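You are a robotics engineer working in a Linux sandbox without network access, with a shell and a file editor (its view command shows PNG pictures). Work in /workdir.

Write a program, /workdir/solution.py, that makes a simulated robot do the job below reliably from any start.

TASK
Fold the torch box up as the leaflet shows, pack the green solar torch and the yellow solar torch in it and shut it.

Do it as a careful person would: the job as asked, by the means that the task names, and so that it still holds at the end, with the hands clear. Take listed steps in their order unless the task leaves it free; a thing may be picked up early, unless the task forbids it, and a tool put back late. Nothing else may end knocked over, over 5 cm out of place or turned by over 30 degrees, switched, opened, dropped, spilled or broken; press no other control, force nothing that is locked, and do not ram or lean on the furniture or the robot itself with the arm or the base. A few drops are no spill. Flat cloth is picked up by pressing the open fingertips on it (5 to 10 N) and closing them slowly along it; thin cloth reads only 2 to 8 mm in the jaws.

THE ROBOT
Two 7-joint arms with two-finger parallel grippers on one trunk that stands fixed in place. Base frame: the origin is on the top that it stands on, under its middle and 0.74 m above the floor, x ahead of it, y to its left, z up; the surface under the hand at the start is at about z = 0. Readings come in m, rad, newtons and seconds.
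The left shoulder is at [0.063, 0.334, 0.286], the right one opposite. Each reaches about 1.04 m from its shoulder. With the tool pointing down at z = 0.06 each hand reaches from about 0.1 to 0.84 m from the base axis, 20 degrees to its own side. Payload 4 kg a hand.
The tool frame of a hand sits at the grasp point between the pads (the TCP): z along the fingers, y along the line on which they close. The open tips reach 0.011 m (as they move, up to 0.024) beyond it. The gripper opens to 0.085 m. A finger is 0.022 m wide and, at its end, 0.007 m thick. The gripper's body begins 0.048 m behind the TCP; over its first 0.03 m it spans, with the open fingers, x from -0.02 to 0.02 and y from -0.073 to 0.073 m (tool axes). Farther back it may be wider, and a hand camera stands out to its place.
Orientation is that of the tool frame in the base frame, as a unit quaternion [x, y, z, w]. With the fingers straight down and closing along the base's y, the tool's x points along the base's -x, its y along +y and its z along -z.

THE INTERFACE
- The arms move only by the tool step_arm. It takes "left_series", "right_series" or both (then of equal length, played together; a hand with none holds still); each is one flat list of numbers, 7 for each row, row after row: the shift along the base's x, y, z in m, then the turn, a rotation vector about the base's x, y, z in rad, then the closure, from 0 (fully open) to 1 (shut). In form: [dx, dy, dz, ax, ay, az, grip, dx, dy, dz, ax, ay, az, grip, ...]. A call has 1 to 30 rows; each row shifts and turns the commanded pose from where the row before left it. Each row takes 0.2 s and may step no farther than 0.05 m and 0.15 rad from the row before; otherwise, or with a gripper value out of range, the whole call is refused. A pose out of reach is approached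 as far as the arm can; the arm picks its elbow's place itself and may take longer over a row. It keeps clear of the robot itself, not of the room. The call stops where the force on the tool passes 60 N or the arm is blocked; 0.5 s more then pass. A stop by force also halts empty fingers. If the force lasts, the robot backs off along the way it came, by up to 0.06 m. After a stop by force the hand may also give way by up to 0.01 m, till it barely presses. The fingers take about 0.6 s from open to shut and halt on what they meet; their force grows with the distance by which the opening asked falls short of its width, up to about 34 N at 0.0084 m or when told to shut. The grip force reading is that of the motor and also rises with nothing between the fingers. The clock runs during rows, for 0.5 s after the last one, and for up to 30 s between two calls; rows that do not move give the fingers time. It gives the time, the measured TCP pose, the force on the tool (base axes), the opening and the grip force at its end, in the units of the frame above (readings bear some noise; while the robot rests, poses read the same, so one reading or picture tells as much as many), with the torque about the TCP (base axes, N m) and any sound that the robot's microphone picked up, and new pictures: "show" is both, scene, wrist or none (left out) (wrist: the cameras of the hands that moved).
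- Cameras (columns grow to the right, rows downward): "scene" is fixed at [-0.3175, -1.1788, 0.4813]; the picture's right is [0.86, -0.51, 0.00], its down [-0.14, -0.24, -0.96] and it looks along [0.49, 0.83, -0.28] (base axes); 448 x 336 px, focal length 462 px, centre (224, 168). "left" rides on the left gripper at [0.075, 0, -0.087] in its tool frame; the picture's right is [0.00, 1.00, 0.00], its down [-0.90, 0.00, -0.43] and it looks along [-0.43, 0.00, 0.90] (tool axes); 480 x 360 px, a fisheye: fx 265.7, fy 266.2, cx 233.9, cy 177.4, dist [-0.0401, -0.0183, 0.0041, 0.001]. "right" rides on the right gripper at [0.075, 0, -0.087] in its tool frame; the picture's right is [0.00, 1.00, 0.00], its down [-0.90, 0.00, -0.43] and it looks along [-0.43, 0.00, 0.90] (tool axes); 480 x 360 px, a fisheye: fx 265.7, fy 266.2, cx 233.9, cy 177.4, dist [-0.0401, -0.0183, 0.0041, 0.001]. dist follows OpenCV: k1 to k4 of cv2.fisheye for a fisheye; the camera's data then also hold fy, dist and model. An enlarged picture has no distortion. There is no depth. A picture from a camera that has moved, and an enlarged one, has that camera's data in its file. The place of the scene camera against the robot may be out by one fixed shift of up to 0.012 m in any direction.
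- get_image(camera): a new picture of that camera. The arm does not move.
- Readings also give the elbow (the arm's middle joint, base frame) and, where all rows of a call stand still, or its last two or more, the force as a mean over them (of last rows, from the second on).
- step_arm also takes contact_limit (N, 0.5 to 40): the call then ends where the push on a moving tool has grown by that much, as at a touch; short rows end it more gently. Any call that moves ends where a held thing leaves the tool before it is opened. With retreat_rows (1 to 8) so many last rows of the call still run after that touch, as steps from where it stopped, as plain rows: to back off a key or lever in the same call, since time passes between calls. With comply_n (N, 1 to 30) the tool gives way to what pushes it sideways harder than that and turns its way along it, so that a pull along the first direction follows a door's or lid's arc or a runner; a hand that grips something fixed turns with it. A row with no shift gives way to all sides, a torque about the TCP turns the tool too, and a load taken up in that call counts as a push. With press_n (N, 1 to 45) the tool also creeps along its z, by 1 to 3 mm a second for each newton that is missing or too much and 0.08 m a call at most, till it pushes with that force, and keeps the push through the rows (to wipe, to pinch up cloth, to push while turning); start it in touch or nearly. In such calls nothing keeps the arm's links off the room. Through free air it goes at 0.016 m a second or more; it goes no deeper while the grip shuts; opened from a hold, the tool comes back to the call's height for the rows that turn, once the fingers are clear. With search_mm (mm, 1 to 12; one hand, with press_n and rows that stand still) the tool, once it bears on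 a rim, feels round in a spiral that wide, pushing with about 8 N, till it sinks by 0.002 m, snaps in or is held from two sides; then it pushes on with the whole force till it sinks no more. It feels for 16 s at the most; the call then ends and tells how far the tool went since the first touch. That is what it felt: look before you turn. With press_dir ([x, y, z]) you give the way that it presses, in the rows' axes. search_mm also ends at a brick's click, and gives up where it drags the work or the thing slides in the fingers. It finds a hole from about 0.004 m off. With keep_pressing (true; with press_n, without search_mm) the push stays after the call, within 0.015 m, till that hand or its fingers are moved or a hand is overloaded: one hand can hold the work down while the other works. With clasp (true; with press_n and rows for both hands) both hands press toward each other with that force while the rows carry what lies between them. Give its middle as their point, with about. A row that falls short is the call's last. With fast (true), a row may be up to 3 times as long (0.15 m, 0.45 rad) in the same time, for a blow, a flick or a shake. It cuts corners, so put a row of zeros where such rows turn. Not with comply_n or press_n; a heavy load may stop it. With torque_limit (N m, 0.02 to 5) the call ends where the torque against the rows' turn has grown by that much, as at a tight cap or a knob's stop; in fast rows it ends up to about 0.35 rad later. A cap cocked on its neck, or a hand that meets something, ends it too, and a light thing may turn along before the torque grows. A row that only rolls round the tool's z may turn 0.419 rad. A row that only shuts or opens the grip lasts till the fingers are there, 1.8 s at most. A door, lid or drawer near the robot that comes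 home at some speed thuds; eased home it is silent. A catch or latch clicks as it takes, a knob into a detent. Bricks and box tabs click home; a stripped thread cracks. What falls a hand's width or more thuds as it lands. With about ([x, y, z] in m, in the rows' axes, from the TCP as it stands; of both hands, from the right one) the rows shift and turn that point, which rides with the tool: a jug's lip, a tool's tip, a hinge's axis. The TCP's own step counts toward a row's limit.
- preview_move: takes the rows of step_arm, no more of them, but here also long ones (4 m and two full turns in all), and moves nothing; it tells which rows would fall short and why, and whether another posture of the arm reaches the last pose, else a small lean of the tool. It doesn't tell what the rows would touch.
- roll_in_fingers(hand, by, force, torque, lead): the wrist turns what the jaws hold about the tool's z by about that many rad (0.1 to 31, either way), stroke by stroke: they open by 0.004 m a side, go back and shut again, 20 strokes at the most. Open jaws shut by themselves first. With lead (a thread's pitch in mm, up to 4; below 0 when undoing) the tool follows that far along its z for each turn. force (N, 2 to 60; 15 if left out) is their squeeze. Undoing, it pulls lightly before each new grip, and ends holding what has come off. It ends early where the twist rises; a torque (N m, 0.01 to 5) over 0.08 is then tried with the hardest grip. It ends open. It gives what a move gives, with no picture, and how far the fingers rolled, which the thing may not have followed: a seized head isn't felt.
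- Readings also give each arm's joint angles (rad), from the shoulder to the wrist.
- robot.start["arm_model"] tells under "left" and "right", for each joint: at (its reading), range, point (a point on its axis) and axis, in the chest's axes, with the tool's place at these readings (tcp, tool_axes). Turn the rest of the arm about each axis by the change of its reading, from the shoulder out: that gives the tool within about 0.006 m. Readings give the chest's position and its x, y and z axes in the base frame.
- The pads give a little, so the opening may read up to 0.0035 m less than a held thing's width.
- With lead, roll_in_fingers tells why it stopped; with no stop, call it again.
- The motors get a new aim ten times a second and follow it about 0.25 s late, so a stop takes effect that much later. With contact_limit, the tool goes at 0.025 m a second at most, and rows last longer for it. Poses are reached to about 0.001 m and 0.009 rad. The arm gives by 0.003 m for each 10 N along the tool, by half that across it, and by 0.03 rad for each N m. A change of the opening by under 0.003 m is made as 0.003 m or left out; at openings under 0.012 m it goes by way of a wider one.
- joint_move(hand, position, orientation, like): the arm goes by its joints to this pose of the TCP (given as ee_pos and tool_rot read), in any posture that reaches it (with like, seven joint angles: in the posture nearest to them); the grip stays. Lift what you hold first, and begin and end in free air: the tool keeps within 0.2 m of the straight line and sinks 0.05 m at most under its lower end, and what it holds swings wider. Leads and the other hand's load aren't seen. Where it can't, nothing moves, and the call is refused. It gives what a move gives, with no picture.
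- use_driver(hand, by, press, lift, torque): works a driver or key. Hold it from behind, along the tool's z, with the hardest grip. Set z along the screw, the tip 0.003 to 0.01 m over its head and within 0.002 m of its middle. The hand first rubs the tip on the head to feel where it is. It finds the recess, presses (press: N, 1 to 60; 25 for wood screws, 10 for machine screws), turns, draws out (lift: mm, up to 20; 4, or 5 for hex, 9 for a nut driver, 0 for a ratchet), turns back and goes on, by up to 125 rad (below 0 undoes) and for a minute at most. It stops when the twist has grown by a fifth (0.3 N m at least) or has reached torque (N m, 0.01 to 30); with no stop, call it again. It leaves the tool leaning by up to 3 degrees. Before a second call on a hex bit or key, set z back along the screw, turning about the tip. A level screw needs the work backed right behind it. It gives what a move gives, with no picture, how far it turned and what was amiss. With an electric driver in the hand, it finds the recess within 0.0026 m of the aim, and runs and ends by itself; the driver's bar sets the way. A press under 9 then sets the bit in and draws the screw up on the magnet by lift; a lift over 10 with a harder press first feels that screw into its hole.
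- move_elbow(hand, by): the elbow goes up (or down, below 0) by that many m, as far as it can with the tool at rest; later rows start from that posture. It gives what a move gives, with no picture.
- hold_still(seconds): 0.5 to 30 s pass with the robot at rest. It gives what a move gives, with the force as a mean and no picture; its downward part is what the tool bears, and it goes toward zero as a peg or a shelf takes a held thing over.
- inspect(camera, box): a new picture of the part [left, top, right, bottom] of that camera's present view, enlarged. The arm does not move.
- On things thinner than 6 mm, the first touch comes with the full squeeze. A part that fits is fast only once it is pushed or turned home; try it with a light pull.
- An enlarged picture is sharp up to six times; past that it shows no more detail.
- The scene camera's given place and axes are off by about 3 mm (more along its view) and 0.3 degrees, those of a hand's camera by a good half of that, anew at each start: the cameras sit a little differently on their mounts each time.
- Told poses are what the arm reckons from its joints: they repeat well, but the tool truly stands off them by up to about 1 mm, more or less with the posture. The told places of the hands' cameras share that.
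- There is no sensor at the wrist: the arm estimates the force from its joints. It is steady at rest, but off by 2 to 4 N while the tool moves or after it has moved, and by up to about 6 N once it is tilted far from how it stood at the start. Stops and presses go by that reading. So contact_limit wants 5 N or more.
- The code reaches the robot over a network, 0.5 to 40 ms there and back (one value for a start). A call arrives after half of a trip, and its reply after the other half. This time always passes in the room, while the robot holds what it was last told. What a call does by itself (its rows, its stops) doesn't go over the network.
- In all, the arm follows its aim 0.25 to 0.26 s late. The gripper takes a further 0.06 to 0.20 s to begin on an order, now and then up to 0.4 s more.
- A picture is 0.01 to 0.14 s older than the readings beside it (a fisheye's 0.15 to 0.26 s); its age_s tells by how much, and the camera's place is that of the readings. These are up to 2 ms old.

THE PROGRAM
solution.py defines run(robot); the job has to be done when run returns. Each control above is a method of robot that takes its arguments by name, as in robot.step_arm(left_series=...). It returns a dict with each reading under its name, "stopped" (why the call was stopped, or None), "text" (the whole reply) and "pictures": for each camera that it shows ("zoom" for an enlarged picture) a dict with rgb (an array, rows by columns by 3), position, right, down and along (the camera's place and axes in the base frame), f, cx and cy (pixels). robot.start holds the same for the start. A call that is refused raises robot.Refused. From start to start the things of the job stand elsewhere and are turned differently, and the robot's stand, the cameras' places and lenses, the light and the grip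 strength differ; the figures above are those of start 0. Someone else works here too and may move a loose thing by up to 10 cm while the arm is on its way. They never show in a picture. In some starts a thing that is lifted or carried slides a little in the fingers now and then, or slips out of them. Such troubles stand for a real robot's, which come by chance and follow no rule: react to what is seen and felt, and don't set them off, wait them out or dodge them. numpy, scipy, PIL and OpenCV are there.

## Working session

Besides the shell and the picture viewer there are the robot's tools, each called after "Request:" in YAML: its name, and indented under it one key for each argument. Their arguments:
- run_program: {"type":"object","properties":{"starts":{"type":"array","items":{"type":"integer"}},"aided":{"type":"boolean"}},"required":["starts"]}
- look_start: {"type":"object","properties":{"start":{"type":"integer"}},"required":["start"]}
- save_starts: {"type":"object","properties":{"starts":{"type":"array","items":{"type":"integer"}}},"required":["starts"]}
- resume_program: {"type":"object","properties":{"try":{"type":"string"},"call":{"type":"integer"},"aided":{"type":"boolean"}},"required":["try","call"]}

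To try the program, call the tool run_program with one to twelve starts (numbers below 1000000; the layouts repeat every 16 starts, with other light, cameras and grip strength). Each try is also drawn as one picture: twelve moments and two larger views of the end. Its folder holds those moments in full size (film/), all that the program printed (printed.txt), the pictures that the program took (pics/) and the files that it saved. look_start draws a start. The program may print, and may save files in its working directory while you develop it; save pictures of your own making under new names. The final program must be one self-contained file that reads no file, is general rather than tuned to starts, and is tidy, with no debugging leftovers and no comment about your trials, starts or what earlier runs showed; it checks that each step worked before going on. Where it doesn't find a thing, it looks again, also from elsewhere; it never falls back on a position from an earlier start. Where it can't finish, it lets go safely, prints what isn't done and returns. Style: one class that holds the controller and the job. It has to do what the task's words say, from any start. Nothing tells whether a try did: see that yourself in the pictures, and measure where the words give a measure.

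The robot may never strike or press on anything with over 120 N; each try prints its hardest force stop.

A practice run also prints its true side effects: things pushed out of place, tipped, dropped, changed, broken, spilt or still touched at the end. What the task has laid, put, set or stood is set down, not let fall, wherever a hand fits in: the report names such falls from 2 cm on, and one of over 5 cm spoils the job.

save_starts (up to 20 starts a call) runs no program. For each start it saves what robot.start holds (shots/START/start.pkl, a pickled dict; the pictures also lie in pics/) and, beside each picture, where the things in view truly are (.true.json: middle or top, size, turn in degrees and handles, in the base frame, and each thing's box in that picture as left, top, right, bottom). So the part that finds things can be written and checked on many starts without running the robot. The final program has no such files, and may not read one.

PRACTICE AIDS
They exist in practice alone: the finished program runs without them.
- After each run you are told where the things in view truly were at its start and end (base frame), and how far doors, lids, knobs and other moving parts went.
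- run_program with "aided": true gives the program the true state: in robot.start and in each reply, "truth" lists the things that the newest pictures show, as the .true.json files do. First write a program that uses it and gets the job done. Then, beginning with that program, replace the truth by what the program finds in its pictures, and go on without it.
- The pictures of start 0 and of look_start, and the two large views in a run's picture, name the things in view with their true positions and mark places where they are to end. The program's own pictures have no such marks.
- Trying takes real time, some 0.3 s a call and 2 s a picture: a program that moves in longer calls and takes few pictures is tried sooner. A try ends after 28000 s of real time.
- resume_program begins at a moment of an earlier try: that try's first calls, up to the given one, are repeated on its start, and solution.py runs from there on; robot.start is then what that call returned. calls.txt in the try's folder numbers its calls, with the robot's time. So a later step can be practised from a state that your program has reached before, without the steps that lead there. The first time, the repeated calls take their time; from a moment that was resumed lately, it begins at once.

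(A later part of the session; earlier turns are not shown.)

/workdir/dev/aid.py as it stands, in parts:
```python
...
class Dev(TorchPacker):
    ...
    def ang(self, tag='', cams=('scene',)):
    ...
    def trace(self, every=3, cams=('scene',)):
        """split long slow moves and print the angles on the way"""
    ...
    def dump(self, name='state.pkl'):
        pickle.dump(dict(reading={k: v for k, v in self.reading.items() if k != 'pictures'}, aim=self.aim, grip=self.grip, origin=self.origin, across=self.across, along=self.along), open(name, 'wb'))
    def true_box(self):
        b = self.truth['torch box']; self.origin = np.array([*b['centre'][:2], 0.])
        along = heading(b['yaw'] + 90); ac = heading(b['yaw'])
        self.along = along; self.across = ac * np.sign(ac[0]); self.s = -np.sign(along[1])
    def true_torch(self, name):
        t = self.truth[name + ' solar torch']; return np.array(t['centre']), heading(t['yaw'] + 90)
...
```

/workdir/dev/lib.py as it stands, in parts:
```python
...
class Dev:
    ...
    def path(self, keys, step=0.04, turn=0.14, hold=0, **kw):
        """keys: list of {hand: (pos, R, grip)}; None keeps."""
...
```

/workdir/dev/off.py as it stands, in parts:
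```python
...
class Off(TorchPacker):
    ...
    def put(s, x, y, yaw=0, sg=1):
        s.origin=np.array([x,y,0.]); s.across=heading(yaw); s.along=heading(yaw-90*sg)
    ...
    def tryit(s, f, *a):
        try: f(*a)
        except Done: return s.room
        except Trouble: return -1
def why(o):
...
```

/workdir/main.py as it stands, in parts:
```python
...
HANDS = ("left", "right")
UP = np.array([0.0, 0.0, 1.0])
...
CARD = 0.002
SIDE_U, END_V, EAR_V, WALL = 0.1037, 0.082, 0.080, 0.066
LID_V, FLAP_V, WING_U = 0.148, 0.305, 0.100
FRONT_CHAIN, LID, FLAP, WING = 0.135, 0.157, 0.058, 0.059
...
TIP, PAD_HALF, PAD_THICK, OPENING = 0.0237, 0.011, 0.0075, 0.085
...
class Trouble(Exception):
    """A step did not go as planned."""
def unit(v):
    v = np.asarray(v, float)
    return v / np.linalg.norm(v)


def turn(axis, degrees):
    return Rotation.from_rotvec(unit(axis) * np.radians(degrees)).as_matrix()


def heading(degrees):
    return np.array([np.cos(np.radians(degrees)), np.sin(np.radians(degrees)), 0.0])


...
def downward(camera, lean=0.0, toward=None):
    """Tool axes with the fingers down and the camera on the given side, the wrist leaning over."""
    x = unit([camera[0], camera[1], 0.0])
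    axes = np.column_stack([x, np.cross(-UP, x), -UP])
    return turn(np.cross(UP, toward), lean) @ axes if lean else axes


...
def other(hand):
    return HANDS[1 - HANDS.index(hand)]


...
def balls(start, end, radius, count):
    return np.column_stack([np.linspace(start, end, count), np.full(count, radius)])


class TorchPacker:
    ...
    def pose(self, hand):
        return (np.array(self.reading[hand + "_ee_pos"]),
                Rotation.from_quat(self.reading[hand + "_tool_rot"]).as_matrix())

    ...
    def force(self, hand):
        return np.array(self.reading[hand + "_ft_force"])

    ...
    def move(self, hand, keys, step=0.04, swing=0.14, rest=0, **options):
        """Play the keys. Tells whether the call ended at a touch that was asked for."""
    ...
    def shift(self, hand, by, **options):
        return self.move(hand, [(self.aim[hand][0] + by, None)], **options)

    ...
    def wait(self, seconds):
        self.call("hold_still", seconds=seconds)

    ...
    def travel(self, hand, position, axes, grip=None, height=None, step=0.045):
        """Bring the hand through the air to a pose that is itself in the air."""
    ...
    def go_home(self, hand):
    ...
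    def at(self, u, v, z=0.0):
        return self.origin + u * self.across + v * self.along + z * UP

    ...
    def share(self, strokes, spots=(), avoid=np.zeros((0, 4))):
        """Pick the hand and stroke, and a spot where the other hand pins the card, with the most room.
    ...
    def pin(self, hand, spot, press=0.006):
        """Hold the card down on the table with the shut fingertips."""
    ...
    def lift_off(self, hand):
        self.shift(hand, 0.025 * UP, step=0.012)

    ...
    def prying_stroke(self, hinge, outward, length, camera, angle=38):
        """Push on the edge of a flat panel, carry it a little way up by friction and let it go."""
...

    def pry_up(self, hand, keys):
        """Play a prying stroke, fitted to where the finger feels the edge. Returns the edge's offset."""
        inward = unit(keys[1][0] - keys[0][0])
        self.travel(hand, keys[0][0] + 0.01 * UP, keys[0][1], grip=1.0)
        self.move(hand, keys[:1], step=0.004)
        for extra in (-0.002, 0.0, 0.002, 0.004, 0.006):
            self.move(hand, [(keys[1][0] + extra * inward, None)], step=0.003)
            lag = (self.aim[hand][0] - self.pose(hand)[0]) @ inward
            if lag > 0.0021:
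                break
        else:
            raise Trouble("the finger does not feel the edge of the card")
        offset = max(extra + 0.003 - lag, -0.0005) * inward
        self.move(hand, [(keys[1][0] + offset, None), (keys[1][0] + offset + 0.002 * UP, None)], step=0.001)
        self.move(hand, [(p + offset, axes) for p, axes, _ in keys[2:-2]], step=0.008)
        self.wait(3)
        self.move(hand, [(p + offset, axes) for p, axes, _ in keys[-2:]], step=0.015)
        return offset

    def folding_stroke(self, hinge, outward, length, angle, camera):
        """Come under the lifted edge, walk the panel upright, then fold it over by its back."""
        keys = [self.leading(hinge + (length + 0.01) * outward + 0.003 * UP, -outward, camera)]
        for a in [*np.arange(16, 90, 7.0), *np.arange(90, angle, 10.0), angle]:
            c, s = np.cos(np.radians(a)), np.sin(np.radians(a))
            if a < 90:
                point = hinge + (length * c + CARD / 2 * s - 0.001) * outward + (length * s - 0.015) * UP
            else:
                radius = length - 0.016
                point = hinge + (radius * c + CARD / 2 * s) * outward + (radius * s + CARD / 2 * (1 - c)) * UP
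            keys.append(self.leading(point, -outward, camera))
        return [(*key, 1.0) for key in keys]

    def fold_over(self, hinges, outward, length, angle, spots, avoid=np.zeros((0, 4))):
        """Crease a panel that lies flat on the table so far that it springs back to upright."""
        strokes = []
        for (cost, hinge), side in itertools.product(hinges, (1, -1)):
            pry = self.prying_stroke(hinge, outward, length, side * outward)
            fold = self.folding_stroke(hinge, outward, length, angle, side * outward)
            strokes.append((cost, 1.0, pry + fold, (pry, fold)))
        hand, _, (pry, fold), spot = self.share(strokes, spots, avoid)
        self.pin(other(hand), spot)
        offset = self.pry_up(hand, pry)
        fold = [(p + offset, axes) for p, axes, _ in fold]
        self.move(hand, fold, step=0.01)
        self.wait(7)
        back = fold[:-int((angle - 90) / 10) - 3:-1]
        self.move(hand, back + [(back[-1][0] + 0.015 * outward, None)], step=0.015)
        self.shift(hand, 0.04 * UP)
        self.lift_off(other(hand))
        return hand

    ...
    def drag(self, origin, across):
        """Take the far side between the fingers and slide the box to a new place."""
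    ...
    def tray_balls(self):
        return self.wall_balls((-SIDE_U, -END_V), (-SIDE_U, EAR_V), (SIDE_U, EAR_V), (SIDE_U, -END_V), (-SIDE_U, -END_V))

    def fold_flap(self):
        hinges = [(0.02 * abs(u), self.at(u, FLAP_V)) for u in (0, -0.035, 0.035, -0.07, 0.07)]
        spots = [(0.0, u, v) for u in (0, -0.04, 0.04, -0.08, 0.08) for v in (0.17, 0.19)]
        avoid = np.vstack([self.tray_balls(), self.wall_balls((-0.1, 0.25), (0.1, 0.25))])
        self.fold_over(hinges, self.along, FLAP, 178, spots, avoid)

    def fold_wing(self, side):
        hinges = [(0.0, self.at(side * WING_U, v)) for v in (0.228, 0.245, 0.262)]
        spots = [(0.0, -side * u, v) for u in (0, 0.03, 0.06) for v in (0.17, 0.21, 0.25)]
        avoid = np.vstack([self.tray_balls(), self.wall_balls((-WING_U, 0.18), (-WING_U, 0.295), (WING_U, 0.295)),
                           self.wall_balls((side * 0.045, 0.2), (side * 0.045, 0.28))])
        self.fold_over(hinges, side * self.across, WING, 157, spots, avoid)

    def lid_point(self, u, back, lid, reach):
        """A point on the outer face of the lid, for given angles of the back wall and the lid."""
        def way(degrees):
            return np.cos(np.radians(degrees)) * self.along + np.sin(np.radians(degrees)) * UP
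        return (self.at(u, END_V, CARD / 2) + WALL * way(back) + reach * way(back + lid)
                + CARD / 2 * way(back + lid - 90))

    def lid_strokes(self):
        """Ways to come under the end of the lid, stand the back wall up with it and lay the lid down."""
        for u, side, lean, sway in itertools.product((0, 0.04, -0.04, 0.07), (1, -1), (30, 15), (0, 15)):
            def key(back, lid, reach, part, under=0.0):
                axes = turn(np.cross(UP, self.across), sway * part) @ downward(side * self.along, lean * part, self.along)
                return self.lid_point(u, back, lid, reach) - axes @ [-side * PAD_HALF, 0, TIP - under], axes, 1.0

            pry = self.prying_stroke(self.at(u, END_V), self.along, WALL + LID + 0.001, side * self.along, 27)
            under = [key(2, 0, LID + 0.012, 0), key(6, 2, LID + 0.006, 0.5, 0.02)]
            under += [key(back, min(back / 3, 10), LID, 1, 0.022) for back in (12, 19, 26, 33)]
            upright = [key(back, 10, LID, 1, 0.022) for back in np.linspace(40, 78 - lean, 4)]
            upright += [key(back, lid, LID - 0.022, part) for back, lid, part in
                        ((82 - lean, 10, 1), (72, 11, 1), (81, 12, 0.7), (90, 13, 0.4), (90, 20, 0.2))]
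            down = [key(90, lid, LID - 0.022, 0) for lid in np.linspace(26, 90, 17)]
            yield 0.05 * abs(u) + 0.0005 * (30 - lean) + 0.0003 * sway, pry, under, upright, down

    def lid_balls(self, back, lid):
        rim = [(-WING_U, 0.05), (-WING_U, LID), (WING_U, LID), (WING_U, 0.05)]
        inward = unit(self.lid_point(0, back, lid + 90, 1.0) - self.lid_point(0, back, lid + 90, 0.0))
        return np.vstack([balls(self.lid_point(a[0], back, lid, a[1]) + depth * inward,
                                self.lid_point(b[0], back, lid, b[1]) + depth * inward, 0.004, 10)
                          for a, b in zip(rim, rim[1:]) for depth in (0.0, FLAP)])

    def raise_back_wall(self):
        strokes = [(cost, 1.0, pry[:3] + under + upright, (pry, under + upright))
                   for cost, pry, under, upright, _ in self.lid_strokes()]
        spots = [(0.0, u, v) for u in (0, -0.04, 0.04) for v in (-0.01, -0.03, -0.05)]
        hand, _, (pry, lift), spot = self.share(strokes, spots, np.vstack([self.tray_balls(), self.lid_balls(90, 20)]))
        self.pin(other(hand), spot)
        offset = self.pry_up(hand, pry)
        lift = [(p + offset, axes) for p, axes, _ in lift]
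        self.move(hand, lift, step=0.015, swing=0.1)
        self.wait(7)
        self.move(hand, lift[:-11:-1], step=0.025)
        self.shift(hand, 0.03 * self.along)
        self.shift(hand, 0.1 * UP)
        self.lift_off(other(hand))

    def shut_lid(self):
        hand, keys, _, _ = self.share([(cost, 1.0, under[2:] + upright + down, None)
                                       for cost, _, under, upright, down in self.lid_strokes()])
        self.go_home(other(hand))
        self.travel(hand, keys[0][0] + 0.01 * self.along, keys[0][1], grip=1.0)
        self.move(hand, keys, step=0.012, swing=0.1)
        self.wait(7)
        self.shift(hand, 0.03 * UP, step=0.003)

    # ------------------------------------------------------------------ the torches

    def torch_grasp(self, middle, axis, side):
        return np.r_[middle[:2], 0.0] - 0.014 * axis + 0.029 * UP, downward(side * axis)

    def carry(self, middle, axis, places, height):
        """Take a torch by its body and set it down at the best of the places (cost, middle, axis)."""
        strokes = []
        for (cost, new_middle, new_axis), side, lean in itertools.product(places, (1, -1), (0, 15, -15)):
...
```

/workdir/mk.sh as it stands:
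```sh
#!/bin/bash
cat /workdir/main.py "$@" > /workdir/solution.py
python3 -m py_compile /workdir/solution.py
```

Request:
resume_program:
  try: "runs/035_start12"
  call: 307
  aided: true

```text
start 12: the program ran to its end; ended at 741 s after 31 calls; force stops 0; side effects: none; picture: runs/036_start12/film.png
truly, at the start (base frame, m): torch box middle [0.244, -0.089, 0.001], turned 166.0 degrees; green solar torch middle [0.254, -0.553, 0.024], turned 120.0 degrees; torch box inside top [0.244, -0.091, 0.002], turned 166.0 degrees; yellow solar torch middle [0.245, 0.199, 0.024], turned 86.0 degrees; torch box left front ear middle [0.403, -0.016, 0.001], turned to -0.0 degrees (shut 90.0, open 0.0); torch box left side middle [0.377, -0.122, 0.001], turned to -0.0 degrees (shut 90.0, open 0.0); torch box front wall middle [0.272, 0.023, 0.001], turned to -0.0 degrees (shut 90.0, open 0.0); torch box wall top middle [0.28, 0.057, 0.001], turned to -0.0 degrees (shut 90.0, open 0.0); solar lid middle [0.167, -0.95, 0.005], turned 90.0 degrees; torch box inner wall middle [0.288, 0.091, 0.001], turned to -0.0 degrees (shut 90.0, open 0.0); torch box left back ear middle [0.351, -0.228, 0.001], turned to 0.0 degrees (shut 90.0, open 0.0); torch box back wall middle [0.217, -0.201, 0.001], turned to -0.0 degrees (shut 90.0, open 0.0); mirror cone middle [0.037, -0.95, 0.009], turned 90.0 degrees; torch box right front ear middle [0.138, 0.049, 0.001], turned to -0.0 degrees (shut 90.0, open 0.0); torch box right side middle [0.112, -0.057, 0.001], turned to -0.0 degrees (shut 90.0, open 0.0); torch box left lid wing middle [0.312, -0.344, 0.001], turned to 0.0 degrees (shut 90.0, open 0.0)
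truly, at the end (base frame, m): torch box middle [0.248, 0.116, 0.001], turned -180.0 degrees; torch box inside top [0.248, 0.115, 0.002], turned -180.0 degrees; torch box lid flap middle [0.248, 0.171, 0.126], turned to 101.9 degrees (shut 90.0, open 0.0); torch box wall top middle [0.247, 0.196, 0.067], turned to 92.1 degrees (shut 90.0, open 0.0); torch box left front ear middle [0.321, 0.196, 0.034], turned to 89.6 degrees (shut 90.0, open 0.0); torch box front wall middle [0.247, 0.199, 0.034], turned to 89.6 degrees (shut 90.0, open 0.0); torch box left lid wing middle [0.347, 0.113, 0.09], turned to 92.2 degrees (shut 90.0, open 0.0); torch box inner wall middle [0.247, 0.193, 0.034], turned to 87.3 degrees (shut 90.0, open 0.0); torch box lid middle [0.248, 0.095, 0.11], turned to 61.3 degrees (shut 90.0, open 0.0); torch box left side middle [0.351, 0.117, 0.034], turned to 90.0 degrees (shut 90.0, open 0.0); torch box right front ear middle [0.173, 0.196, 0.034], turned to 89.6 degrees (shut 90.0, open 0.0); torch box right lid wing middle [0.149, 0.112, 0.09], turned to 92.9 degrees (shut 90.0, open 0.0); torch box right side middle [0.144, 0.116, 0.034], turned to 89.4 degrees (shut 90.0, open 0.0); torch box left back ear middle [0.322, 0.037, 0.034], turned to 89.4 degrees (shut 90.0, open 0.0); torch box back wall middle [0.248, 0.032, 0.034], turned to 85.5 degrees (shut 90.0, open 0.0); torch box right back ear middle [0.174, 0.036, 0.034], turned to 89.4 degrees (shut 90.0, open 0.0)
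truly, parts that move: torch box left front ear turns from 90 (shut) to 0 (open) degrees: -0 at the start, -0 to 89.6 on the way, 89.6 at the end; torch box left side turns from 90 (shut) to 0 (open) degrees: -0 at the start, -0 to 90 on the way, 90 at the end; torch box front wall turns from 90 (shut) to 0 (open) degrees: -0 at the start, -0 to 89.6 on the way, 89.6 at the end; torch box wall top turns from 90 (shut) to 0 (open) degrees: -0 at the start, -0 to 92.2 on the way, 92.1 at the end; torch box inner wall turns from 90 (shut) to 0 (open) degrees: -0 at the start, -0 to 87.3 on the way, 87.3 at the end; torch box left back ear turns from 90 (shut) to 0 (open) degrees: 0 at the start, 0 to 90 on the way, 89.4 at the end; torch box back wall turns from 90 (shut) to 0 (open) degrees: -0 at the start, -0.1 to 90.4 on the way, 85.5 at the end; torch box right front ear turns from 90 (shut) to 0 (open) degrees: -0 at the start, -0 to 89.6 on the way, 89.6 at the end
#308 start: fw=90 iw=87 lbe=89 lfe=90 llw=92 ls=90 lid=7 lf=102 rfe=90 rlw=93 rs=89 wt=92 box=(0.248, 0.116, -180.0, 0) | t=695 room 0.000 elb 0.00 F 0
   [310] move_elbow right [ 0.2  0.7  0.4  2.4 -1.   0.9  2.6] -> [ 0.1  0.6  0.2  2.4 -1.   0.8  2.6] dt 1.1 off 0.0011 None
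#312     3 F=[ 0. -2. -2.] w=0.0: bw=35 rbe=87 
#314     6 F=[ 0. -2. -2.] w=0.0: bw=45 
#316     9 F=[-0. -2. -3.] w=0.0: bw=53 lid=9 rbe=88 
#318     12 F=[ 2. -0. -1.] w=0.0: bw=89 lbe=90 lid=14 rbe=90 
#320     15 F=[-1. -2. -0.] w=0.0: bw=90 lid=30 
#322     18 F=[ 1. -0.  0.] w=0.0: lid=42 
#324     21 F=[ 0. -0. -0.] w=0.0: lid=54 
#326     24 F=[-1. -1. -0.] w=0.0: lid=66 
#328     27 F=[-1. -0.  1.] w=0.0: lid=78 
#330     30 F=[-1.  1.  1.] w=0.0: lid=90 
#333 shut: bw=88 lid=80 | t=727 room 0.055 elb 0.07 F 3
#335 after:  | t=733 room 0.055 elb 0.00 F 0
   [337] joint_move right [ 0.7  0.   0.7  2.1 -0.   1.1  0. ] -> [ 1.2 -0.   1.2  2.1  0.   1.  -0. ] dt 3.3 off 0.0003 None
#338 home: lbe=89 lid=61 | t=741 room 0.055 elb 0.00 F 0
```

```bash
cd /workdir && sed -n '329,334p' runs/036_start12/calls.txt; cat > dev/t6.py <<'EOF'
def run(robot):
    j = Dev(robot, 330); j.true_box(); j.table_end = 0.41; hand = 'right'
    def st(tag):
        j.ang(' %s z=%.4f F=%s' % (tag, j.pose(hand)[0][2], j.force(hand).round()))
    st('start')
    for i in range(4):
        j.shift(hand, -0.0025 * UP, step=0.002, rest=2); st('down')
    j.wait(20); st('held')
    j.shift(hand, 0.04 * UP, step=0.004); st('up')
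    j.wait(5); st('after')
    j.shift(hand, 0.06 * UP, step=0.004); st('up')
    j.wait(20); st('after')
EOF
./mk.sh dev/aid.py dev/t6.py
```

```text
329 717.2 s step_arm
330 717.2 s get_image
331 724.8 s hold_still
332 727.3 s step_arm
333 727.3 s get_image
334 732.8 s hold_still
```

Request:
resume_program:
  try: "runs/036_start12"
  call: 330
  aided: true

```text
start 12: the program ran to its end; ended at 775 s after 19 calls; force stops 0; side effects: none; picture: runs/037_start12/film.png
truly, at the start (base frame, m): torch box middle [0.244, -0.089, 0.001], turned 166.0 degrees; green solar torch middle [0.254, -0.553, 0.024], turned 120.0 degrees; torch box inside top [0.244, -0.091, 0.002], turned 166.0 degrees; yellow solar torch middle [0.245, 0.199, 0.024], turned 86.0 degrees; torch box left front ear middle [0.403, -0.016, 0.001], turned to -0.0 degrees (shut 90.0, open 0.0); torch box left side middle [0.377, -0.122, 0.001], turned to -0.0 degrees (shut 90.0, open 0.0); torch box front wall middle [0.272, 0.023, 0.001], turned to -0.0 degrees (shut 90.0, open 0.0); torch box wall top middle [0.28, 0.057, 0.001], turned to -0.0 degrees (shut 90.0, open 0.0); solar lid middle [0.167, -0.95, 0.005], turned 90.0 degrees; torch box inner wall middle [0.288, 0.091, 0.001], turned to -0.0 degrees (shut 90.0, open 0.0); torch box left back ear middle [0.351, -0.228, 0.001], turned to 0.0 degrees (shut 90.0, open 0.0); torch box back wall middle [0.217, -0.201, 0.001], turned to -0.0 degrees (shut 90.0, open 0.0); mirror cone middle [0.037, -0.95, 0.009], turned 90.0 degrees; torch box right front ear middle [0.138, 0.049, 0.001], turned to -0.0 degrees (shut 90.0, open 0.0); torch box right side middle [0.112, -0.057, 0.001], turned to -0.0 degrees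 (shut 90.0, open 0.0); torch box left lid wing middle [0.312, -0.344, 0.001], turned to 0.0 degrees (shut 90.0, open 0.0)
truly, at the end (base frame, m): torch box middle [0.248, 0.117, 0.001], turned -180.0 degrees; green solar torch middle [0.248, 0.135, 0.026], turned -90.0 degrees; torch box inside top [0.248, 0.116, 0.002], turned -180.0 degrees; yellow solar torch middle [0.249, 0.072, 0.026], turned 90.0 degrees; torch box lid flap middle [0.248, 0.176, 0.116], turned to 101.9 degrees (shut 90.0, open 0.0); torch box lid middle [0.248, 0.099, 0.105], turned to 64.8 degrees (shut 90.0, open 0.0); torch box left lid wing middle [0.347, 0.116, 0.085], turned to 92.2 degrees (shut 90.0, open 0.0); torch box wall top middle [0.248, 0.197, 0.067], turned to 92.1 degrees (shut 90.0, open 0.0); torch box front wall middle [0.248, 0.199, 0.034], turned to 89.6 degrees (shut 90.0, open 0.0); torch box left side middle [0.352, 0.118, 0.034], turned to 90.0 degrees (shut 90.0, open 0.0); torch box right lid wing middle [0.15, 0.114, 0.085], turned to 92.9 degrees (shut 90.0, open 0.0); torch box left back ear middle [0.323, 0.037, 0.034], turned to 89.5 degrees (shut 90.0, open 0.0); torch box back wall middle [0.249, 0.032, 0.034], turned to 86.1 degrees (shut 90.0, open 0.0); torch box right side middle [0.144, 0.116, 0.034], turned to 89.4 degrees (shut 90.0, open 0.0); torch box right back ear middle [0.174, 0.036, 0.034], turned to 89.4 degrees (shut 90.0, open 0.0)
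truly, parts that move: torch box left front ear turns from 90 (shut) to 0 (open) degrees: -0 at the start, -0 to -0 on the way, -0 at the end; torch box left side turns from 90 (shut) to 0 (open) degrees: -0 at the start, -0 to 90 on the way, 90 at the end; torch box front wall turns from 90 (shut) to 0 (open) degrees: -0 at the start, -0 to 89.6 on the way, 89.6 at the end; torch box wall top turns from 90 (shut) to 0 (open) degrees: -0 at the start, -0 to 92.1 on the way, 92.1 at the end; torch box inner wall turns from 90 (shut) to 0 (open) degrees: -0 at the start, -0 to 87.3 on the way, 87.3 at the end; torch box left back ear turns from 90 (shut) to 0 (open) degrees: 0 at the start, 0 to 90.1 on the way, 89.5 at the end; torch box back wall turns from 90 (shut) to 0 (open) degrees: -0 at the start, -0 to 90.4 on the way, 86.1 at the end; torch box right front ear turns from 90 (shut) to 0 (open) degrees: -0 at the start, -0 to 89.6 on the way, 89.6 at the end
#331  start z=0.0915 F=[-1.  1.  1.]: bw=90 fw=90 iw=87 lbe=90 llw=92 ls=90 lid=90 lf=102 rfe=90 rlw=93 rs=89 wt=92 box=(0.248, 0.116, -180.0, 0) 
#333  down z=0.0897 F=[-1.  1.  1.]: lid=91 
#335  down z=0.0881 F=[-2. -0.  4.]:  
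#337  down z=0.0879 F=[-2. -1.  8.]:  
#339  down z=0.0876 F=[-3. -2. 11.]:  
#341  held z=0.0877 F=[-2. -2. 11.]: lid=92 box=(0.248, 0.117, -180.0, 0) 
#343  up z=0.1218 F=[-0.  0. -1.]: bw=88 lid=80 
#345  after z=0.1213 F=[-0.  0. -2.]:  
#347  up z=0.1820 F=[-1.  0. -2.]: bw=86 lid=65 
#349  after z=0.1815 F=[-1.  0. -2.]:
```

```bash
cd /workdir
python3 - <<'EOF'
s=open('main.py').read()
a=s.index("    def lid_point("); b=s.index("    # ------------------------------------------------------------------ the torches")
s=s[:a]+'''    def lid_point(self, u, angles, reach):
        """A point on the outer face of the last panel, for angles of the back wall, the lid and the flap."""
        def way(degrees):
            return np.cos(np.radians(degrees)) * self.along + np.sin(np.radians(degrees)) * UP
        lengths = (WALL, LID)[:len(angles) - 1] + (reach,)
        return (self.at(u, END_V, CARD / 2) + sum(length * way(a) for length, a in zip(lengths, np.cumsum(angles)))
                + CARD / 2 * way(sum(angles) - 90))

    def lid_balls(self, back, lid):
        return np.vstack([balls(self.lid_point(-WING_U, (back, lid, flap), depth),
                                self.lid_point(WING_U, (back, lid, flap), depth), 0.004, 12)
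                          for flap, depth in ((0, 0.0), (65, FLAP), (180, 0.06))]
                         + [balls(self.lid_point(u, (back, lid, 110), 0.062), self.lid_point(u, (back, lid, 146), 0.106), 0.004, 5)
                            for u in (-WING_U, WING_U)])

    def lid_fingers(self):
        """Ways to set the shut fingertips on the lid, each with its cost and the lean that it starts with."""
        for u, side, lean, sway in itertools.product((0, 0.04, -0.04, 0.07), (1, -1), (30, 15), (0, 15)):
            def key(angles, reach, back_lean, edge=1.0, under=0.0, u=u, side=side, sway=sway * 1.0 / lean):
                axes = (turn(np.cross(UP, self.across), sway * max(back_lean, 0))
                        @ downward(side * self.along, back_lean, self.along))
                return self.lid_point(u, angles, reach) - axes @ [-side * edge * PAD_HALF, 0, TIP - under], axes, 1.0

            yield 0.05 * abs(u) + 0.0005 * (30 - lean) + 0.0003 * sway, lean, key

    def raise_back_wall(self):
        strokes = []
        for cost, lean, key in self.lid_fingers():
            keys = [key((0, 0, 30), FLAP + 0.005, lean, under=0.005), key((0, 0, 52), FLAP, lean, under=0.025),
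                    key((1, 2, 70), FLAP, lean, under=0.025), key((4, 8, 72), FLAP, lean, under=0.025)]
            keys += [key((back, lid, 72), 0.033, lean * min(1, 1.5 - back / 60))
                     for back, lid in ((10, 15), (18, 20), *((back, 25) for back in range(26, 91, 8)), (90, 32), (90, 39))]
            strokes.append((cost, 1.0, keys, None))
        spots = [(0.0, u, v) for u in (0, -0.04, 0.04) for v in (-0.01, -0.03, -0.05)]
        hand, keys, _, spot = self.share(strokes, spots, np.vstack([self.tray_balls(), self.lid_balls(90, 39)]))
        self.pin(other(hand), spot)
        self.travel(hand, *keys[0][:2], grip=1.0)
        self.move(hand, keys, step=0.015, swing=0.1)
        self.wait(7)
        self.move(hand, keys[:5:-1], step=0.025)
        self.shift(hand, 0.03 * self.along + 0.03 * UP)
        self.lift_off(other(hand))

    def shut_lid(self):
        strokes = []
        for cost, lean, key in self.lid_fingers():
            keys = [key((12, 4), LID + 0.012, lean, under=0.022)]
            keys += [key((back, 10), LID, lean, under=0.022) for back in np.linspace(19, 78 - lean, 7)]
            keys += [key((back, lid), LID - 0.022, part * lean) for back, lid, part in
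                     ((82 - lean, 10, 1), (72, 11, 1), (81, 12, 0.7), (90, 13, 0.4), (90, 20, 0.2))]
            keys += [key((90, lid), LID - 0.022, 0) for lid in np.linspace(26, 62, 7)]
            keys += [key((90, 62), LID, 0), key((90, 62), LID, 0, edge=-1.0)]
            keys += [key((89, 62, 66), depth, 0, edge=-1.0) for depth in (0.012, 0.024, 0.036)]
            keys += [key((back, lid, flap), 0.036, forward, edge=-1.0) for back, lid, flap, forward in
                     ((88, 63, 76, 0), (87, 64, 86, -5), (86, 65, 96, -10), (86, 66, 105, -15), (86, 70, 104, -15), (86, 74, 103, -15), (86, 78, 101, -15))]
            home = [key((86, 72), LID + 0.02, -10, edge=-1.0), key((86, 66), LID, 0, edge=0.0)]
            home += [key((87, lid), LID - 0.018, 0) for lid in (68, 76, 82, 88, 93.5)]
            strokes.append((cost, 1.0, keys + home, (keys, home)))
        hand, _, (keys, home), _ = self.share(strokes)
        self.go_home(other(hand))
        self.travel(hand, *keys[0][:2], grip=1.0)
        self.move(hand, keys, step=0.012, swing=0.1)
        self.move(hand, home, step=0.012, swing=0.1)
        self.wait(7)
        self.shift(hand, 0.03 * UP, step=0.005)

'''+s[b:]
s=s.replace("self.fold_over(hinges, self.along, FLAP, 178, spots, avoid)","self.fold_over(hinges, self.along, FLAP, 100, spots, avoid)")
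s=s.replace("""        back = fold[:-int((angle - 90) / 10) - 3:-1]
""","""        back = fold[:-int(angle / 20) - 2:-1]
""")
open('main.py','w').write(s)
EOF
cat > dev/t5.py <<'EOF'
def run(robot):
    j = Dev(robot, 182); j.true_box(); j.table_end = 0.41
    try:
        j.ang('start'); j.true_box()
        j.fold_flap(); j.ang('flap'); j.true_box()
        j.fold_wing(1); j.ang('wing+'); j.true_box()
        j.fold_wing(-1); j.ang('wing-'); j.true_box()
        for h in HANDS: j.go_home(h)
        j.ang('home')
        j.trace(2)
        j.raise_back_wall(); j.cruise = 0.27; j.ang('back'); j.true_box()
        for h in HANDS: j.go_home(h)
        j.ang('home')
    except Trouble as e:
        print('TROUBLE', e); j.ang('trouble'); j.dump()
EOF
./mk.sh dev/aid.py dev/t5.py; cat > /tmp/c.py <<'EOF'
import sys; sys.path.insert(0,'/workdir/dev')
from off import *
o=Off(); o.table_end=0.41
o.put(0.249,0.114)
for f in (o.fold_flap,o.raise_back_wall,o.shut_lid):
    r=o.tryit(f); print(r)
    if r<0: why(o)
    elif f!=o.fold_flap: print(o.res[0]); print(np.array([k[0] for k in o.res[1]]).T)
fold=o.folding_stroke(o.at(0,0.305),o.along,FLAP,100,o.along); print(len(fold), [len(range(16,90,7))], np.array([k[0] for k in fold[:-int(100/20)-2:-1]]))
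fold=o.folding_stroke(o.at(0,0.305),o.along,FLAP,160,o.along); print(len(fold), np.array([k[0] for k in fold[:-int(160/20)-2:-1]]))
EOF
python3 /tmp/c.py
```

```text
0.031025086069388426
0.0055980401896691435
right
[[ 0.252  0.247  0.247  0.247  0.253  0.253  0.253  0.253  0.253  0.252  0.252  0.251  0.251  0.25   0.249  0.249  0.249]
 [-0.265 -0.236 -0.218 -0.203 -0.194 -0.166 -0.13  -0.104 -0.074 -0.042 -0.01   0.023  0.057  0.089  0.12   0.136  0.151]
 [ 0.042  0.04   0.059  0.089  0.126  0.164  0.195  0.213  0.229  0.24   0.247  0.25   0.248  0.241  0.23   0.217  0.202]]
0.050860106107338404
right
[[ 0.288  0.288  0.288  0.288  0.288  0.288  0.288  0.288  0.293  0.293  0.292  0.291  0.29   0.289  0.289  0.289  0.289  0.289  0.289  0.289  0.289  0.289  0.289  0.289  0.289  0.289  0.289  0.289
   0.289  0.289  0.289  0.289  0.289  0.289  0.289  0.289  0.289  0.289  0.289]
 [-0.206 -0.179 -0.17  -0.159 -0.148 -0.135 -0.121 -0.107 -0.094 -0.027  0.009  0.046  0.064  0.079  0.092  0.103  0.114  0.124  0.132  0.14   0.159  0.181  0.189  0.199  0.209  0.203  0.199  0.195
   0.192  0.195  0.197  0.199  0.206  0.166  0.143  0.15   0.154  0.156  0.157]
 [ 0.056  0.094  0.11   0.126  0.141  0.155  0.167  0.179  0.186  0.212  0.219  0.22   0.217  0.212  0.206  0.198  0.189  0.178  0.167  0.155  0.165  0.165  0.16   0.153  0.146  0.141  0.136  0.132
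   0.126  0.115  0.105  0.094  0.156  0.165  0.15   0.132  0.118  0.104  0.09 ]]
14 [11] [[ 0.249 -0.196  0.066]
 [ 0.249 -0.203  0.067]
 [ 0.249 -0.206  0.067]
 [ 0.249 -0.213  0.066]
 [ 0.249 -0.22   0.064]
 [ 0.249 -0.226  0.061]]
20 [[ 0.249 -0.163  0.04 ]
 [ 0.249 -0.166  0.047]
 [ 0.249 -0.17   0.052]
 [ 0.249 -0.176  0.058]
 [ 0.249 -0.182  0.062]
 [ 0.249 -0.189  0.065]
 [ 0.249 -0.196  0.066]
 [ 0.249 -0.203  0.067]
 [ 0.249 -0.206  0.067]]
```

```bash
cd /workdir && python3 - <<'EOF'
s=open('main.py').read()
s=s.replace("(86, 70, 104, -15), (86, 74, 103, -15), (86, 78, 101, -15))]","(86, 71, 104, -15), (86, 76, 102, -15))]")
s=s.replace("home = [key((86, 72), LID + 0.02, -10, edge=-1.0), key((86, 66), LID, 0, edge=0.0)]","home = [key((86, 76, 85), 0.036, -15, edge=-1.0), key((86, 70), LID + 0.02, -10, edge=-1.0), key((86, 66), LID, 0, edge=0.0)]")
s=s.replace(", (90, 32), (90, 39))]",", (90, 32))]").replace("self.lid_balls(90, 39)","self.lid_balls(90, 32)")
open('main.py','w').write(s)
EOF
./mk.sh dev/aid.py dev/t5.py; python3 /tmp/c.py | head -4
```

```text
0.031025086069388426
0.00590866336374209
right
[[ 0.319  0.319  0.319  0.319  0.319  0.319  0.319  0.319  0.319  0.319  0.319  0.319  0.319  0.319  0.319  0.319]
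```

Request:
resume_program:
  try: "runs/030_start12"
  call: 182
  aided: true

```text
start 12: the program ran to its end; ended at 569 s after 89 calls; force stops 0; side effects: none; picture: runs/038_start12/film.png
truly, at the start (base frame, m): torch box middle [0.244, -0.089, 0.001], turned 166.0 degrees; green solar torch middle [0.254, -0.553, 0.024], turned 120.0 degrees; torch box inside top [0.244, -0.091, 0.002], turned 166.0 degrees; yellow solar torch middle [0.245, 0.199, 0.024], turned 86.0 degrees; torch box left front ear middle [0.403, -0.016, 0.001], turned to -0.0 degrees (shut 90.0, open 0.0); torch box left side middle [0.377, -0.122, 0.001], turned to -0.0 degrees (shut 90.0, open 0.0); torch box front wall middle [0.272, 0.023, 0.001], turned to -0.0 degrees (shut 90.0, open 0.0); torch box wall top middle [0.28, 0.057, 0.001], turned to -0.0 degrees (shut 90.0, open 0.0); solar lid middle [0.167, -0.95, 0.005], turned 90.0 degrees; torch box inner wall middle [0.288, 0.091, 0.001], turned to -0.0 degrees (shut 90.0, open 0.0); torch box left back ear middle [0.351, -0.228, 0.001], turned to 0.0 degrees (shut 90.0, open 0.0); torch box back wall middle [0.217, -0.201, 0.001], turned to -0.0 degrees (shut 90.0, open 0.0); mirror cone middle [0.037, -0.95, 0.009], turned 90.0 degrees; torch box right front ear middle [0.138, 0.049, 0.001], turned to -0.0 degrees (shut 90.0, open 0.0); torch box right side middle [0.112, -0.057, 0.001], turned to -0.0 degrees (shut 90.0, open 0.0); torch box left lid wing middle [0.312, -0.344, 0.001], turned to 0.0 degrees (shut 90.0, open 0.0)
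truly, at the end (base frame, m): torch box middle [0.249, 0.114, 0.001], turned 180.0 degrees; green solar torch middle [0.254, -0.553, 0.024], turned 120.0 degrees; torch box inside top [0.249, 0.112, 0.002], turned 180.0 degrees; yellow solar torch middle [0.193, -0.7, 0.024], turned 90.0 degrees; torch box wall top middle [0.249, 0.194, 0.067], turned to 92.2 degrees (shut 90.0, open 0.0); torch box front wall middle [0.249, 0.196, 0.034], turned to 89.6 degrees (shut 90.0, open 0.0); torch box inner wall middle [0.249, 0.191, 0.034], turned to 87.2 degrees (shut 90.0, open 0.0); torch box lid flap middle [0.248, -0.207, 0.025], turned to 57.3 degrees (shut 90.0, open 0.0); torch box right front ear middle [0.175, 0.194, 0.034], turned to 89.6 degrees (shut 90.0, open 0.0); torch box left side middle [0.352, 0.113, 0.034], turned to 90.0 degrees (shut 90.0, open 0.0); torch box left lid wing middle [0.374, -0.118, 0.003], turned to 3.5 degrees (shut 90.0, open 0.0); torch box lid middle [0.248, -0.113, 0.001], turned to -1.1 degrees (shut 90.0, open 0.0); torch box right side middle [0.145, 0.114, 0.034], turned to 89.9 degrees (shut 90.0, open 0.0); torch box right lid wing middle [0.149, -0.117, 0.027], turned to 92.8 degrees (shut 90.0, open 0.0); torch box left back ear middle [0.323, 0.032, 0.034], turned to 87.2 degrees (shut 90.0, open 0.0); torch box right back ear middle [0.174, 0.031, 0.034], turned to 84.5 degrees (shut 90.0, open 0.0)
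truly, parts that move: torch box left front ear turns from 90 (shut) to 0 (open) degrees: -0 at the start, -0 to -0 on the way, -0 at the end; torch box left side turns from 90 (shut) to 0 (open) degrees: -0 at the start, -0 to 90.1 on the way, 90 at the end; torch box front wall turns from 90 (shut) to 0 (open) degrees: -0 at the start, -0 to 89.6 on the way, 89.6 at the end; torch box wall top turns from 90 (shut) to 0 (open) degrees: -0 at the start, -0 to 92.3 on the way, 92.2 at the end; torch box inner wall turns from 90 (shut) to 0 (open) degrees: -0 at the start, -0 to 87.2 on the way, 87.2 at the end; torch box left back ear turns from 90 (shut) to 0 (open) degrees: 0 at the start, 0 to 87.3 on the way, 87.2 at the end; torch box back wall turns from 90 (shut) to 0 (open) degrees: -0 at the start, -0.5 to 16.6 on the way, 0.8 at the end; torch box right front ear turns from 90 (shut) to 0 (open) degrees: -0 at the start, -0 to 89.6 on the way, 89.6 at the end
#183 start: fw=90 iw=87 lbe=87 ls=90 rbe=85 rs=90 wt=92 box=(0.249, 0.114, 180.0, 0) | t=369 room 0.000 elb 0.00 F 0
#201 flap: lf=57 | t=413 room 0.031 elb 0.11 F 22
#221 wing+: llw=3 box=(0.249, 0.113, 180.0, 0) | t=465 room 0.035 elb 0.06 F 14
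#241 wing-: llw=4 rlw=93 box=(0.249, 0.114, 180.0, 0) | t=513 room 0.033 elb 0.08 F 16
#244 home:  | t=522 room 0.033 elb 0.01 F 2
#249     2 F=[-0. -1.  0.] w=0.0:  
#251     4 F=[ 1. -1. -3.] w=0.0: bw=5 lid=7 lf=86 
#253     6 F=[-0. -2. -3.] w=0.0: bw=17 lid=14 lf=83 
#255     8 F=[-1. -1. -2.] w=0.0: bw=1 llw=3 lid=-1 lf=57 
#257     10 F=[-0. -1. -2.] w=0.0:  
#259     12 F=[-0. -2. -0.] w=0.0: llw=4 
#261     14 F=[-2. -0. -2.] w=0.0:  
#263     16 F=[-0. -0. -1.] w=0.0:  
#268 back: rbe=84 | t=560 room 0.006 elb 0.02 F 13
#271 home:  | t=569 room 0.006 elb 0.01 F 1
```

```bash
cd /workdir && python3 - <<'EOF'
s=open('main.py').read()
a=s.index("    def lid_fingers("); b=s.index("    # ------------------------------------------------------------------ the torches")
s=s[:a]+'''    def lid_strokes(self):
        """Ways to come under the end of the lid, stand the back wall up with it, tuck the flap and press it home."""
        for u, side, lean, sway in itertools.product((0, 0.04, -0.04, 0.07), (1, -1), (30, 15), (0, 15)):
            def key(angles, reach, part=0.0, edge=1.0, under=0.0):
                axes = (turn(np.cross(UP, self.across), sway * max(part, 0))
                        @ downward(side * self.along, part * lean if part > 0 else part * 15, self.along))
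                return self.lid_point(u, angles, reach) - axes @ [-side * edge * PAD_HALF, 0, TIP - under], axes, 1.0

            pry = self.prying_stroke(self.at(u, END_V), self.along, WALL + LID + 0.001, side * self.along, 27)
            pry.insert(0, key((1, 0), LID + 0.045))
            scoop = [key((2, 0), LID + 0.012), key((6, 2), LID + 0.006, 0.5, under=0.02), key((12, 4), LID, 1, under=0.022)]
            upright = [key((back, min(back / 3, 10)), LID, 1, under=0.022) for back in np.linspace(19, 78 - lean, 7)]
            upright += [key((back, lid), LID - 0.022, part) for back, lid, part in
                        ((82 - lean, 10, 1), (72, 11, 1), (81, 12, 0.7), (90, 13, 0.4), (90, 20, 0.2))]
            tuck = [key((90, lid), LID - 0.022) for lid in np.linspace(26, 62, 7)]
            tuck += [key((90, 62), LID, edge=edge) for edge in (1.0, -1.0)]
            tuck += [key((89, 62, 66), depth, edge=-1.0) for depth in (0.012, 0.024, 0.036)]
            tuck += [key(angles, 0.036, part, edge=-1.0) for angles, part in
                     (((88, 63, 76), 0), ((87, 64, 86), -0.3), ((86, 65, 96), -0.7), ((86, 66, 105), -1),
                      ((86, 71, 104), -1), ((86, 76, 102), -1), ((86, 76, 85), -1))]
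            tuck += [key((86, 70), LID + 0.02, -0.7, edge=-1.0), key((86, 66), LID, edge=0.0)]
            tuck += [key((87, lid), LID - 0.018) for lid in (68, 76, 82, 88, 93.5)]
            behind = key((12, 4), LID + 0.035, 1, under=0.022)
            yield 0.05 * abs(u) + 0.0005 * (30 - lean) + 0.0003 * sway, pry, scoop, behind, upright, tuck

    def raise_back_wall(self):
        strokes = [(cost, 1.0, pry[:3] + scoop + upright, (pry, scoop + upright))
                   for cost, pry, scoop, _, upright, _ in self.lid_strokes()]
        spots = [(0.0, u, v) for u in (0, -0.04, 0.04) for v in (-0.01, -0.03, -0.05)]
        hand, _, (pry, lift), spot = self.share(strokes, spots, np.vstack([self.tray_balls(), self.lid_balls(90, 20)]))
        self.pin(other(hand), spot)
        offset = self.pry_up(hand, pry)
        lift = [(p + offset, axes) for p, axes, _ in lift]
        self.move(hand, lift, step=0.015, swing=0.1)
        self.wait(3)
        self.move(hand, lift[:2:-1], step=0.025)
        self.shift(hand, 0.05 * self.along)
        self.lift_off(other(hand))

    def shut_lid(self):
        hand, keys, _, _ = self.share([(cost, 1.0, [behind] + upright + tuck, None)
                                       for cost, _, _, behind, upright, tuck in self.lid_strokes()])
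        self.go_home(other(hand))
        self.travel(hand, *keys[0][:2], grip=1.0)
        self.move(hand, keys, step=0.012, swing=0.1)
        self.wait(7)
        self.shift(hand, 0.03 * UP, step=0.005)

'''+s[b:]
a=s.index("    def pry_up("); b=s.index("    def folding_stroke(")
s=s[:a]+'''    def pry_up(self, hand, keys):
        """Play a prying stroke, fitted to where the finger feels the edge. Returns the edge's offset."""
        approach, lift, release = keys[:-11], keys[-11:-2], keys[-2:]
        inward = unit(lift[0][0] - approach[-1][0])
        self.travel(hand, approach[0][0] + 0.01 * UP, approach[0][1], grip=1.0)
        self.move(hand, approach, step=0.006)
        for extra in (-0.002, 0.0, 0.002, 0.004, 0.006):
            self.move(hand, [(lift[0][0] + extra * inward, None)], step=0.003)
            lag = (self.aim[hand][0] - self.pose(hand)[0]) @ inward
            if lag > 0.0021:
                break
        else:
            raise Trouble("the finger does not feel the edge of the card")
        offset = (extra + 0.003 - lag) * inward
        self.move(hand, [(p + offset, axes) for p, axes, _ in lift], step=0.008)
        self.wait(3)
        self.move(hand, [(p + offset, axes) for p, axes, _ in release], step=0.015)
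        return offset

'''+s[b:]
open('main.py','w').write(s)
EOF
cat > dev/t5.py <<'EOF'
def run(robot):
    j = Dev(robot, 244); j.true_box(); j.table_end = 0.41
    try:
        j.ang('start'); j.true_box()
        j.drag(np.array([0.232, 0.115, 0]), heading(0)); j.ang('drag'); j.true_box()
        j.fold_wing(1); j.ang('wing+'); j.true_box()
        j.drag(np.array([0.26, 0.115, 0]), heading(0)); j.ang('drag'); j.true_box()
        for h in HANDS: j.go_home(h)
        j.ang('home')
        mv = j.move; j.trace(3)
        j.raise_back_wall(); j.cruise = 0.27; j.ang('back'); j.true_box(); j.move = mv
        for h in HANDS: j.go_home(h)
        j.ang('home')
        for name, v, d in (('green', -0.019, 1), ('yellow', 0.044, -1)):
            m, a = j.true_torch(name)
            j.carry(m, a, [(0, j.at(0, v, 0.002), d * j.across)], 0.27); j.ang(name); print(j.true_torch(name)); j.true_box()
        for h in HANDS: j.go_home(h)
        j.ang('home')
        j.trace(3)
        j.shut_lid(); j.ang('shut')
        j.wait(15); j.ang('after')
        for h in HANDS: j.go_home(h)
        j.ang('home')
    except Trouble as e:
        print('TROUBLE', e); j.ang('trouble'); j.dump()
EOF
./mk.sh dev/aid.py dev/t5.py; cat > /tmp/c.py <<'EOF'
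import sys; sys.path.insert(0,'/workdir/dev')
from off import *
o=Off(); o.table_end=0.41
o.put(0.232,0.115); print(o.tryit(o.fold_wing,1))
o.put(0.26,0.115)
for f in (o.raise_back_wall,o.shut_lid):
    r=o.tryit(f); print(r)
    if r<0: why(o)
    else: print(o.res[0]); print(np.array([k[0] for k in o.res[1]]).T[:,:8])
EOF
python3 /tmp/c.py
```

```text
0.035823944691302734
0.029863793598910893
right
[[ 0.33   0.33   0.33   0.33   0.33   0.33   0.33   0.33 ]
 [-0.246 -0.21  -0.199 -0.213 -0.206 -0.193 -0.182 -0.172]
 [ 0.028  0.022  0.022  0.032  0.03   0.053  0.085  0.105]]
0.034328258988482685
right
[[ 0.33   0.33   0.33   0.33   0.33   0.33   0.33   0.33 ]
 [-0.227 -0.182 -0.172 -0.159 -0.147 -0.134 -0.12  -0.106]
 [ 0.063  0.085  0.105  0.125  0.141  0.155  0.167  0.179]]
```

Request:
resume_program:
  try: "runs/038_start12"
  call: 244
  aided: true

```text
start 12: the program ran to its end; ended at 722 s after 97 calls; force stops 1, the hardest at 60 N; side effects: twin box flap is still touched; picture: runs/039_start12/film.png
truly, at the start (base frame, m): torch box middle [0.244, -0.089, 0.001], turned 166.0 degrees; green solar torch middle [0.254, -0.553, 0.024], turned 120.0 degrees; torch box inside top [0.244, -0.091, 0.002], turned 166.0 degrees; yellow solar torch middle [0.245, 0.199, 0.024], turned 86.0 degrees; torch box left front ear middle [0.403, -0.016, 0.001], turned to -0.0 degrees (shut 90.0, open 0.0); torch box left side middle [0.377, -0.122, 0.001], turned to -0.0 degrees (shut 90.0, open 0.0); torch box front wall middle [0.272, 0.023, 0.001], turned to -0.0 degrees (shut 90.0, open 0.0); torch box wall top middle [0.28, 0.057, 0.001], turned to -0.0 degrees (shut 90.0, open 0.0); solar lid middle [0.167, -0.95, 0.005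], turned 90.0 degrees; torch box inner wall middle [0.288, 0.091, 0.001], turned to -0.0 degrees (shut 90.0, open 0.0); torch box left back ear middle [0.351, -0.228, 0.001], turned to 0.0 degrees (shut 90.0, open 0.0); torch box back wall middle [0.217, -0.201, 0.001], turned to -0.0 degrees (shut 90.0, open 0.0); mirror cone middle [0.037, -0.95, 0.009], turned 90.0 degrees; torch box right front ear middle [0.138, 0.049, 0.001], turned to -0.0 degrees (shut 90.0, open 0.0); torch box right side middle [0.112, -0.057, 0.001], turned to -0.0 degrees (shut 90.0, open 0.0); torch box left lid wing middle [0.312, -0.344, 0.001], turned to 0.0 degrees (shut 90.0, open 0.0)
truly, at the end (base frame, m): torch box middle [0.261, 0.12, 0.001], turned -180.0 degrees; green solar torch middle [0.262, 0.138, 0.026], turned -90.0 degrees; torch box inside top [0.261, 0.118, 0.002], turned -180.0 degrees; yellow solar torch middle [0.258, 0.075, 0.026], turned 90.0 degrees; torch box lid flap middle [0.262, -0.201, 0.025], turned to 57.3 degrees (shut 90.0, open 0.0); torch box left lid wing middle [0.361, -0.111, 0.027], turned to 91.3 degrees (shut 90.0, open 0.0); torch box lid middle [0.261, -0.107, 0.001], turned to -0.0 degrees (shut 90.0, open 0.0); torch box right lid wing middle [0.163, -0.112, 0.027], turned to 92.7 degrees (shut 90.0, open 0.0); torch box wall top middle [0.26, 0.2, 0.067], turned to 92.1 degrees (shut 90.0, open 0.0); torch box left front ear middle [0.334, 0.2, 0.034], turned to 89.6 degrees (shut 90.0, open 0.0); torch box back wall middle [0.261, 0.004, 0.001], turned to 0.0 degrees (shut 90.0, open 0.0); torch box front wall middle [0.26, 0.202, 0.034], turned to 89.6 degrees (shut 90.0, open 0.0); torch box inner wall middle [0.26, 0.197, 0.034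], turned to 87.2 degrees (shut 90.0, open 0.0); torch box left back ear middle [0.335, 0.039, 0.034], turned to 87.1 degrees (shut 90.0, open 0.0); torch box right front ear middle [0.186, 0.199, 0.034], turned to 89.6 degrees (shut 90.0, open 0.0); torch box left side middle [0.364, 0.12, 0.034], turned to 89.9 degrees (shut 90.0, open 0.0)
truly, parts that move: torch box left front ear turns from 90 (shut) to 0 (open) degrees: -0 at the start, -0 to 89.6 on the way, 89.6 at the end; torch box left side turns from 90 (shut) to 0 (open) degrees: -0 at the start, -0 to 90.1 on the way, 89.9 at the end; torch box front wall turns from 90 (shut) to 0 (open) degrees: -0 at the start, -0 to 89.6 on the way, 89.6 at the end; torch box wall top turns from 90 (shut) to 0 (open) degrees: -0 at the start, -0 to 92.3 on the way, 92.1 at the end; torch box inner wall turns from 90 (shut) to 0 (open) degrees: -0 at the start, -0 to 87.2 on the way, 87.2 at the end; torch box left back ear turns from 90 (shut) to 0 (open) degrees: 0 at the start, 0 to 87.3 on the way, 87.1 at the end; torch box back wall turns from 90 (shut) to 0 (open) degrees: -0 at the start, -0.3 to 12.8 on the way, 0 at the end; torch box right front ear turns from 90 (shut) to 0 (open) degrees: -0 at the start, -0 to 89.6 on the way, 89.6 at the end
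#245 start: fw=90 iw=87 lbe=87 lfe=90 llw=4 ls=90 lf=57 rbe=85 rlw=93 rs=90 wt=92 box=(0.249, 0.114, 180.0, 0) | t=522 room 0.000 elb 0.00 F 0
#253 drag: box=(0.232, 0.114, -180.0, 0) | t=534 room 0.118 elb 0.01 F 3
#268 wing+: llw=91 rbe=84 box=(0.232, 0.113, -180.0, 0) | t=570 room 0.036 elb 0.05 F 17
#277 drag: box=(0.261, 0.116, 180.0, 0) | t=585 room 0.119 elb 0.01 F 2
#279 home:  | t=588 room 0.119 elb 0.00 F 1
#287     3 F=[ 1. -8. -3.] w=0.0: lid=9 lf=87 
#289     6 F=[ 0. -5. -0.] w=0.0: bw=6 lid=15 lf=75 
#291     9 F=[-1. -3. -2.] w=0.0: bw=13 lid=20 lf=63 
#295     3 F=[-0. -3. -1.] w=0.0: bw=0 lid=7 lf=123 box=(0.261, 0.118, -180.0, 0) 
#297     6 F=[-1. -0. -1.] w=0.0: lid=2 lf=63 
#299     9 F=[ 0.  0. -1.] w=0.0:  
#301     12 F=[-0. -2. -0.] w=0.0:  
#303     15 F=[ 1. -2. -2.] w=0.0:  
#308 back: lf=59 | t=636 room 0.031 elb 0.16 F 13
#314 home:  | t=654 room 0.031 elb 0.04 F 2
#325 green: box=(0.261, 0.12, -180.0, 0) | t=681 room 0.060 elb 0.15 F 3
(array([0.262, 0.138, 0.026]), array([1., 0., 0.]))
#337 yellow:  | t=712 room 0.130 elb 0.11 F 3
(array([0.258, 0.075, 0.026]), array([-1.,  0.,  0.]))
#339 home:  | t=716 room 0.130 elb 0.00 F 1
TROUBLE the right hand was stopped in row 21 (right hand): the force on the tool passed its limit at 60 N (the readings are from after the stop); the commanded pose is now the measured one
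#341 trouble: lid=0 lf=57 | t=722 room 0.029 elb 0.02 F 3
```

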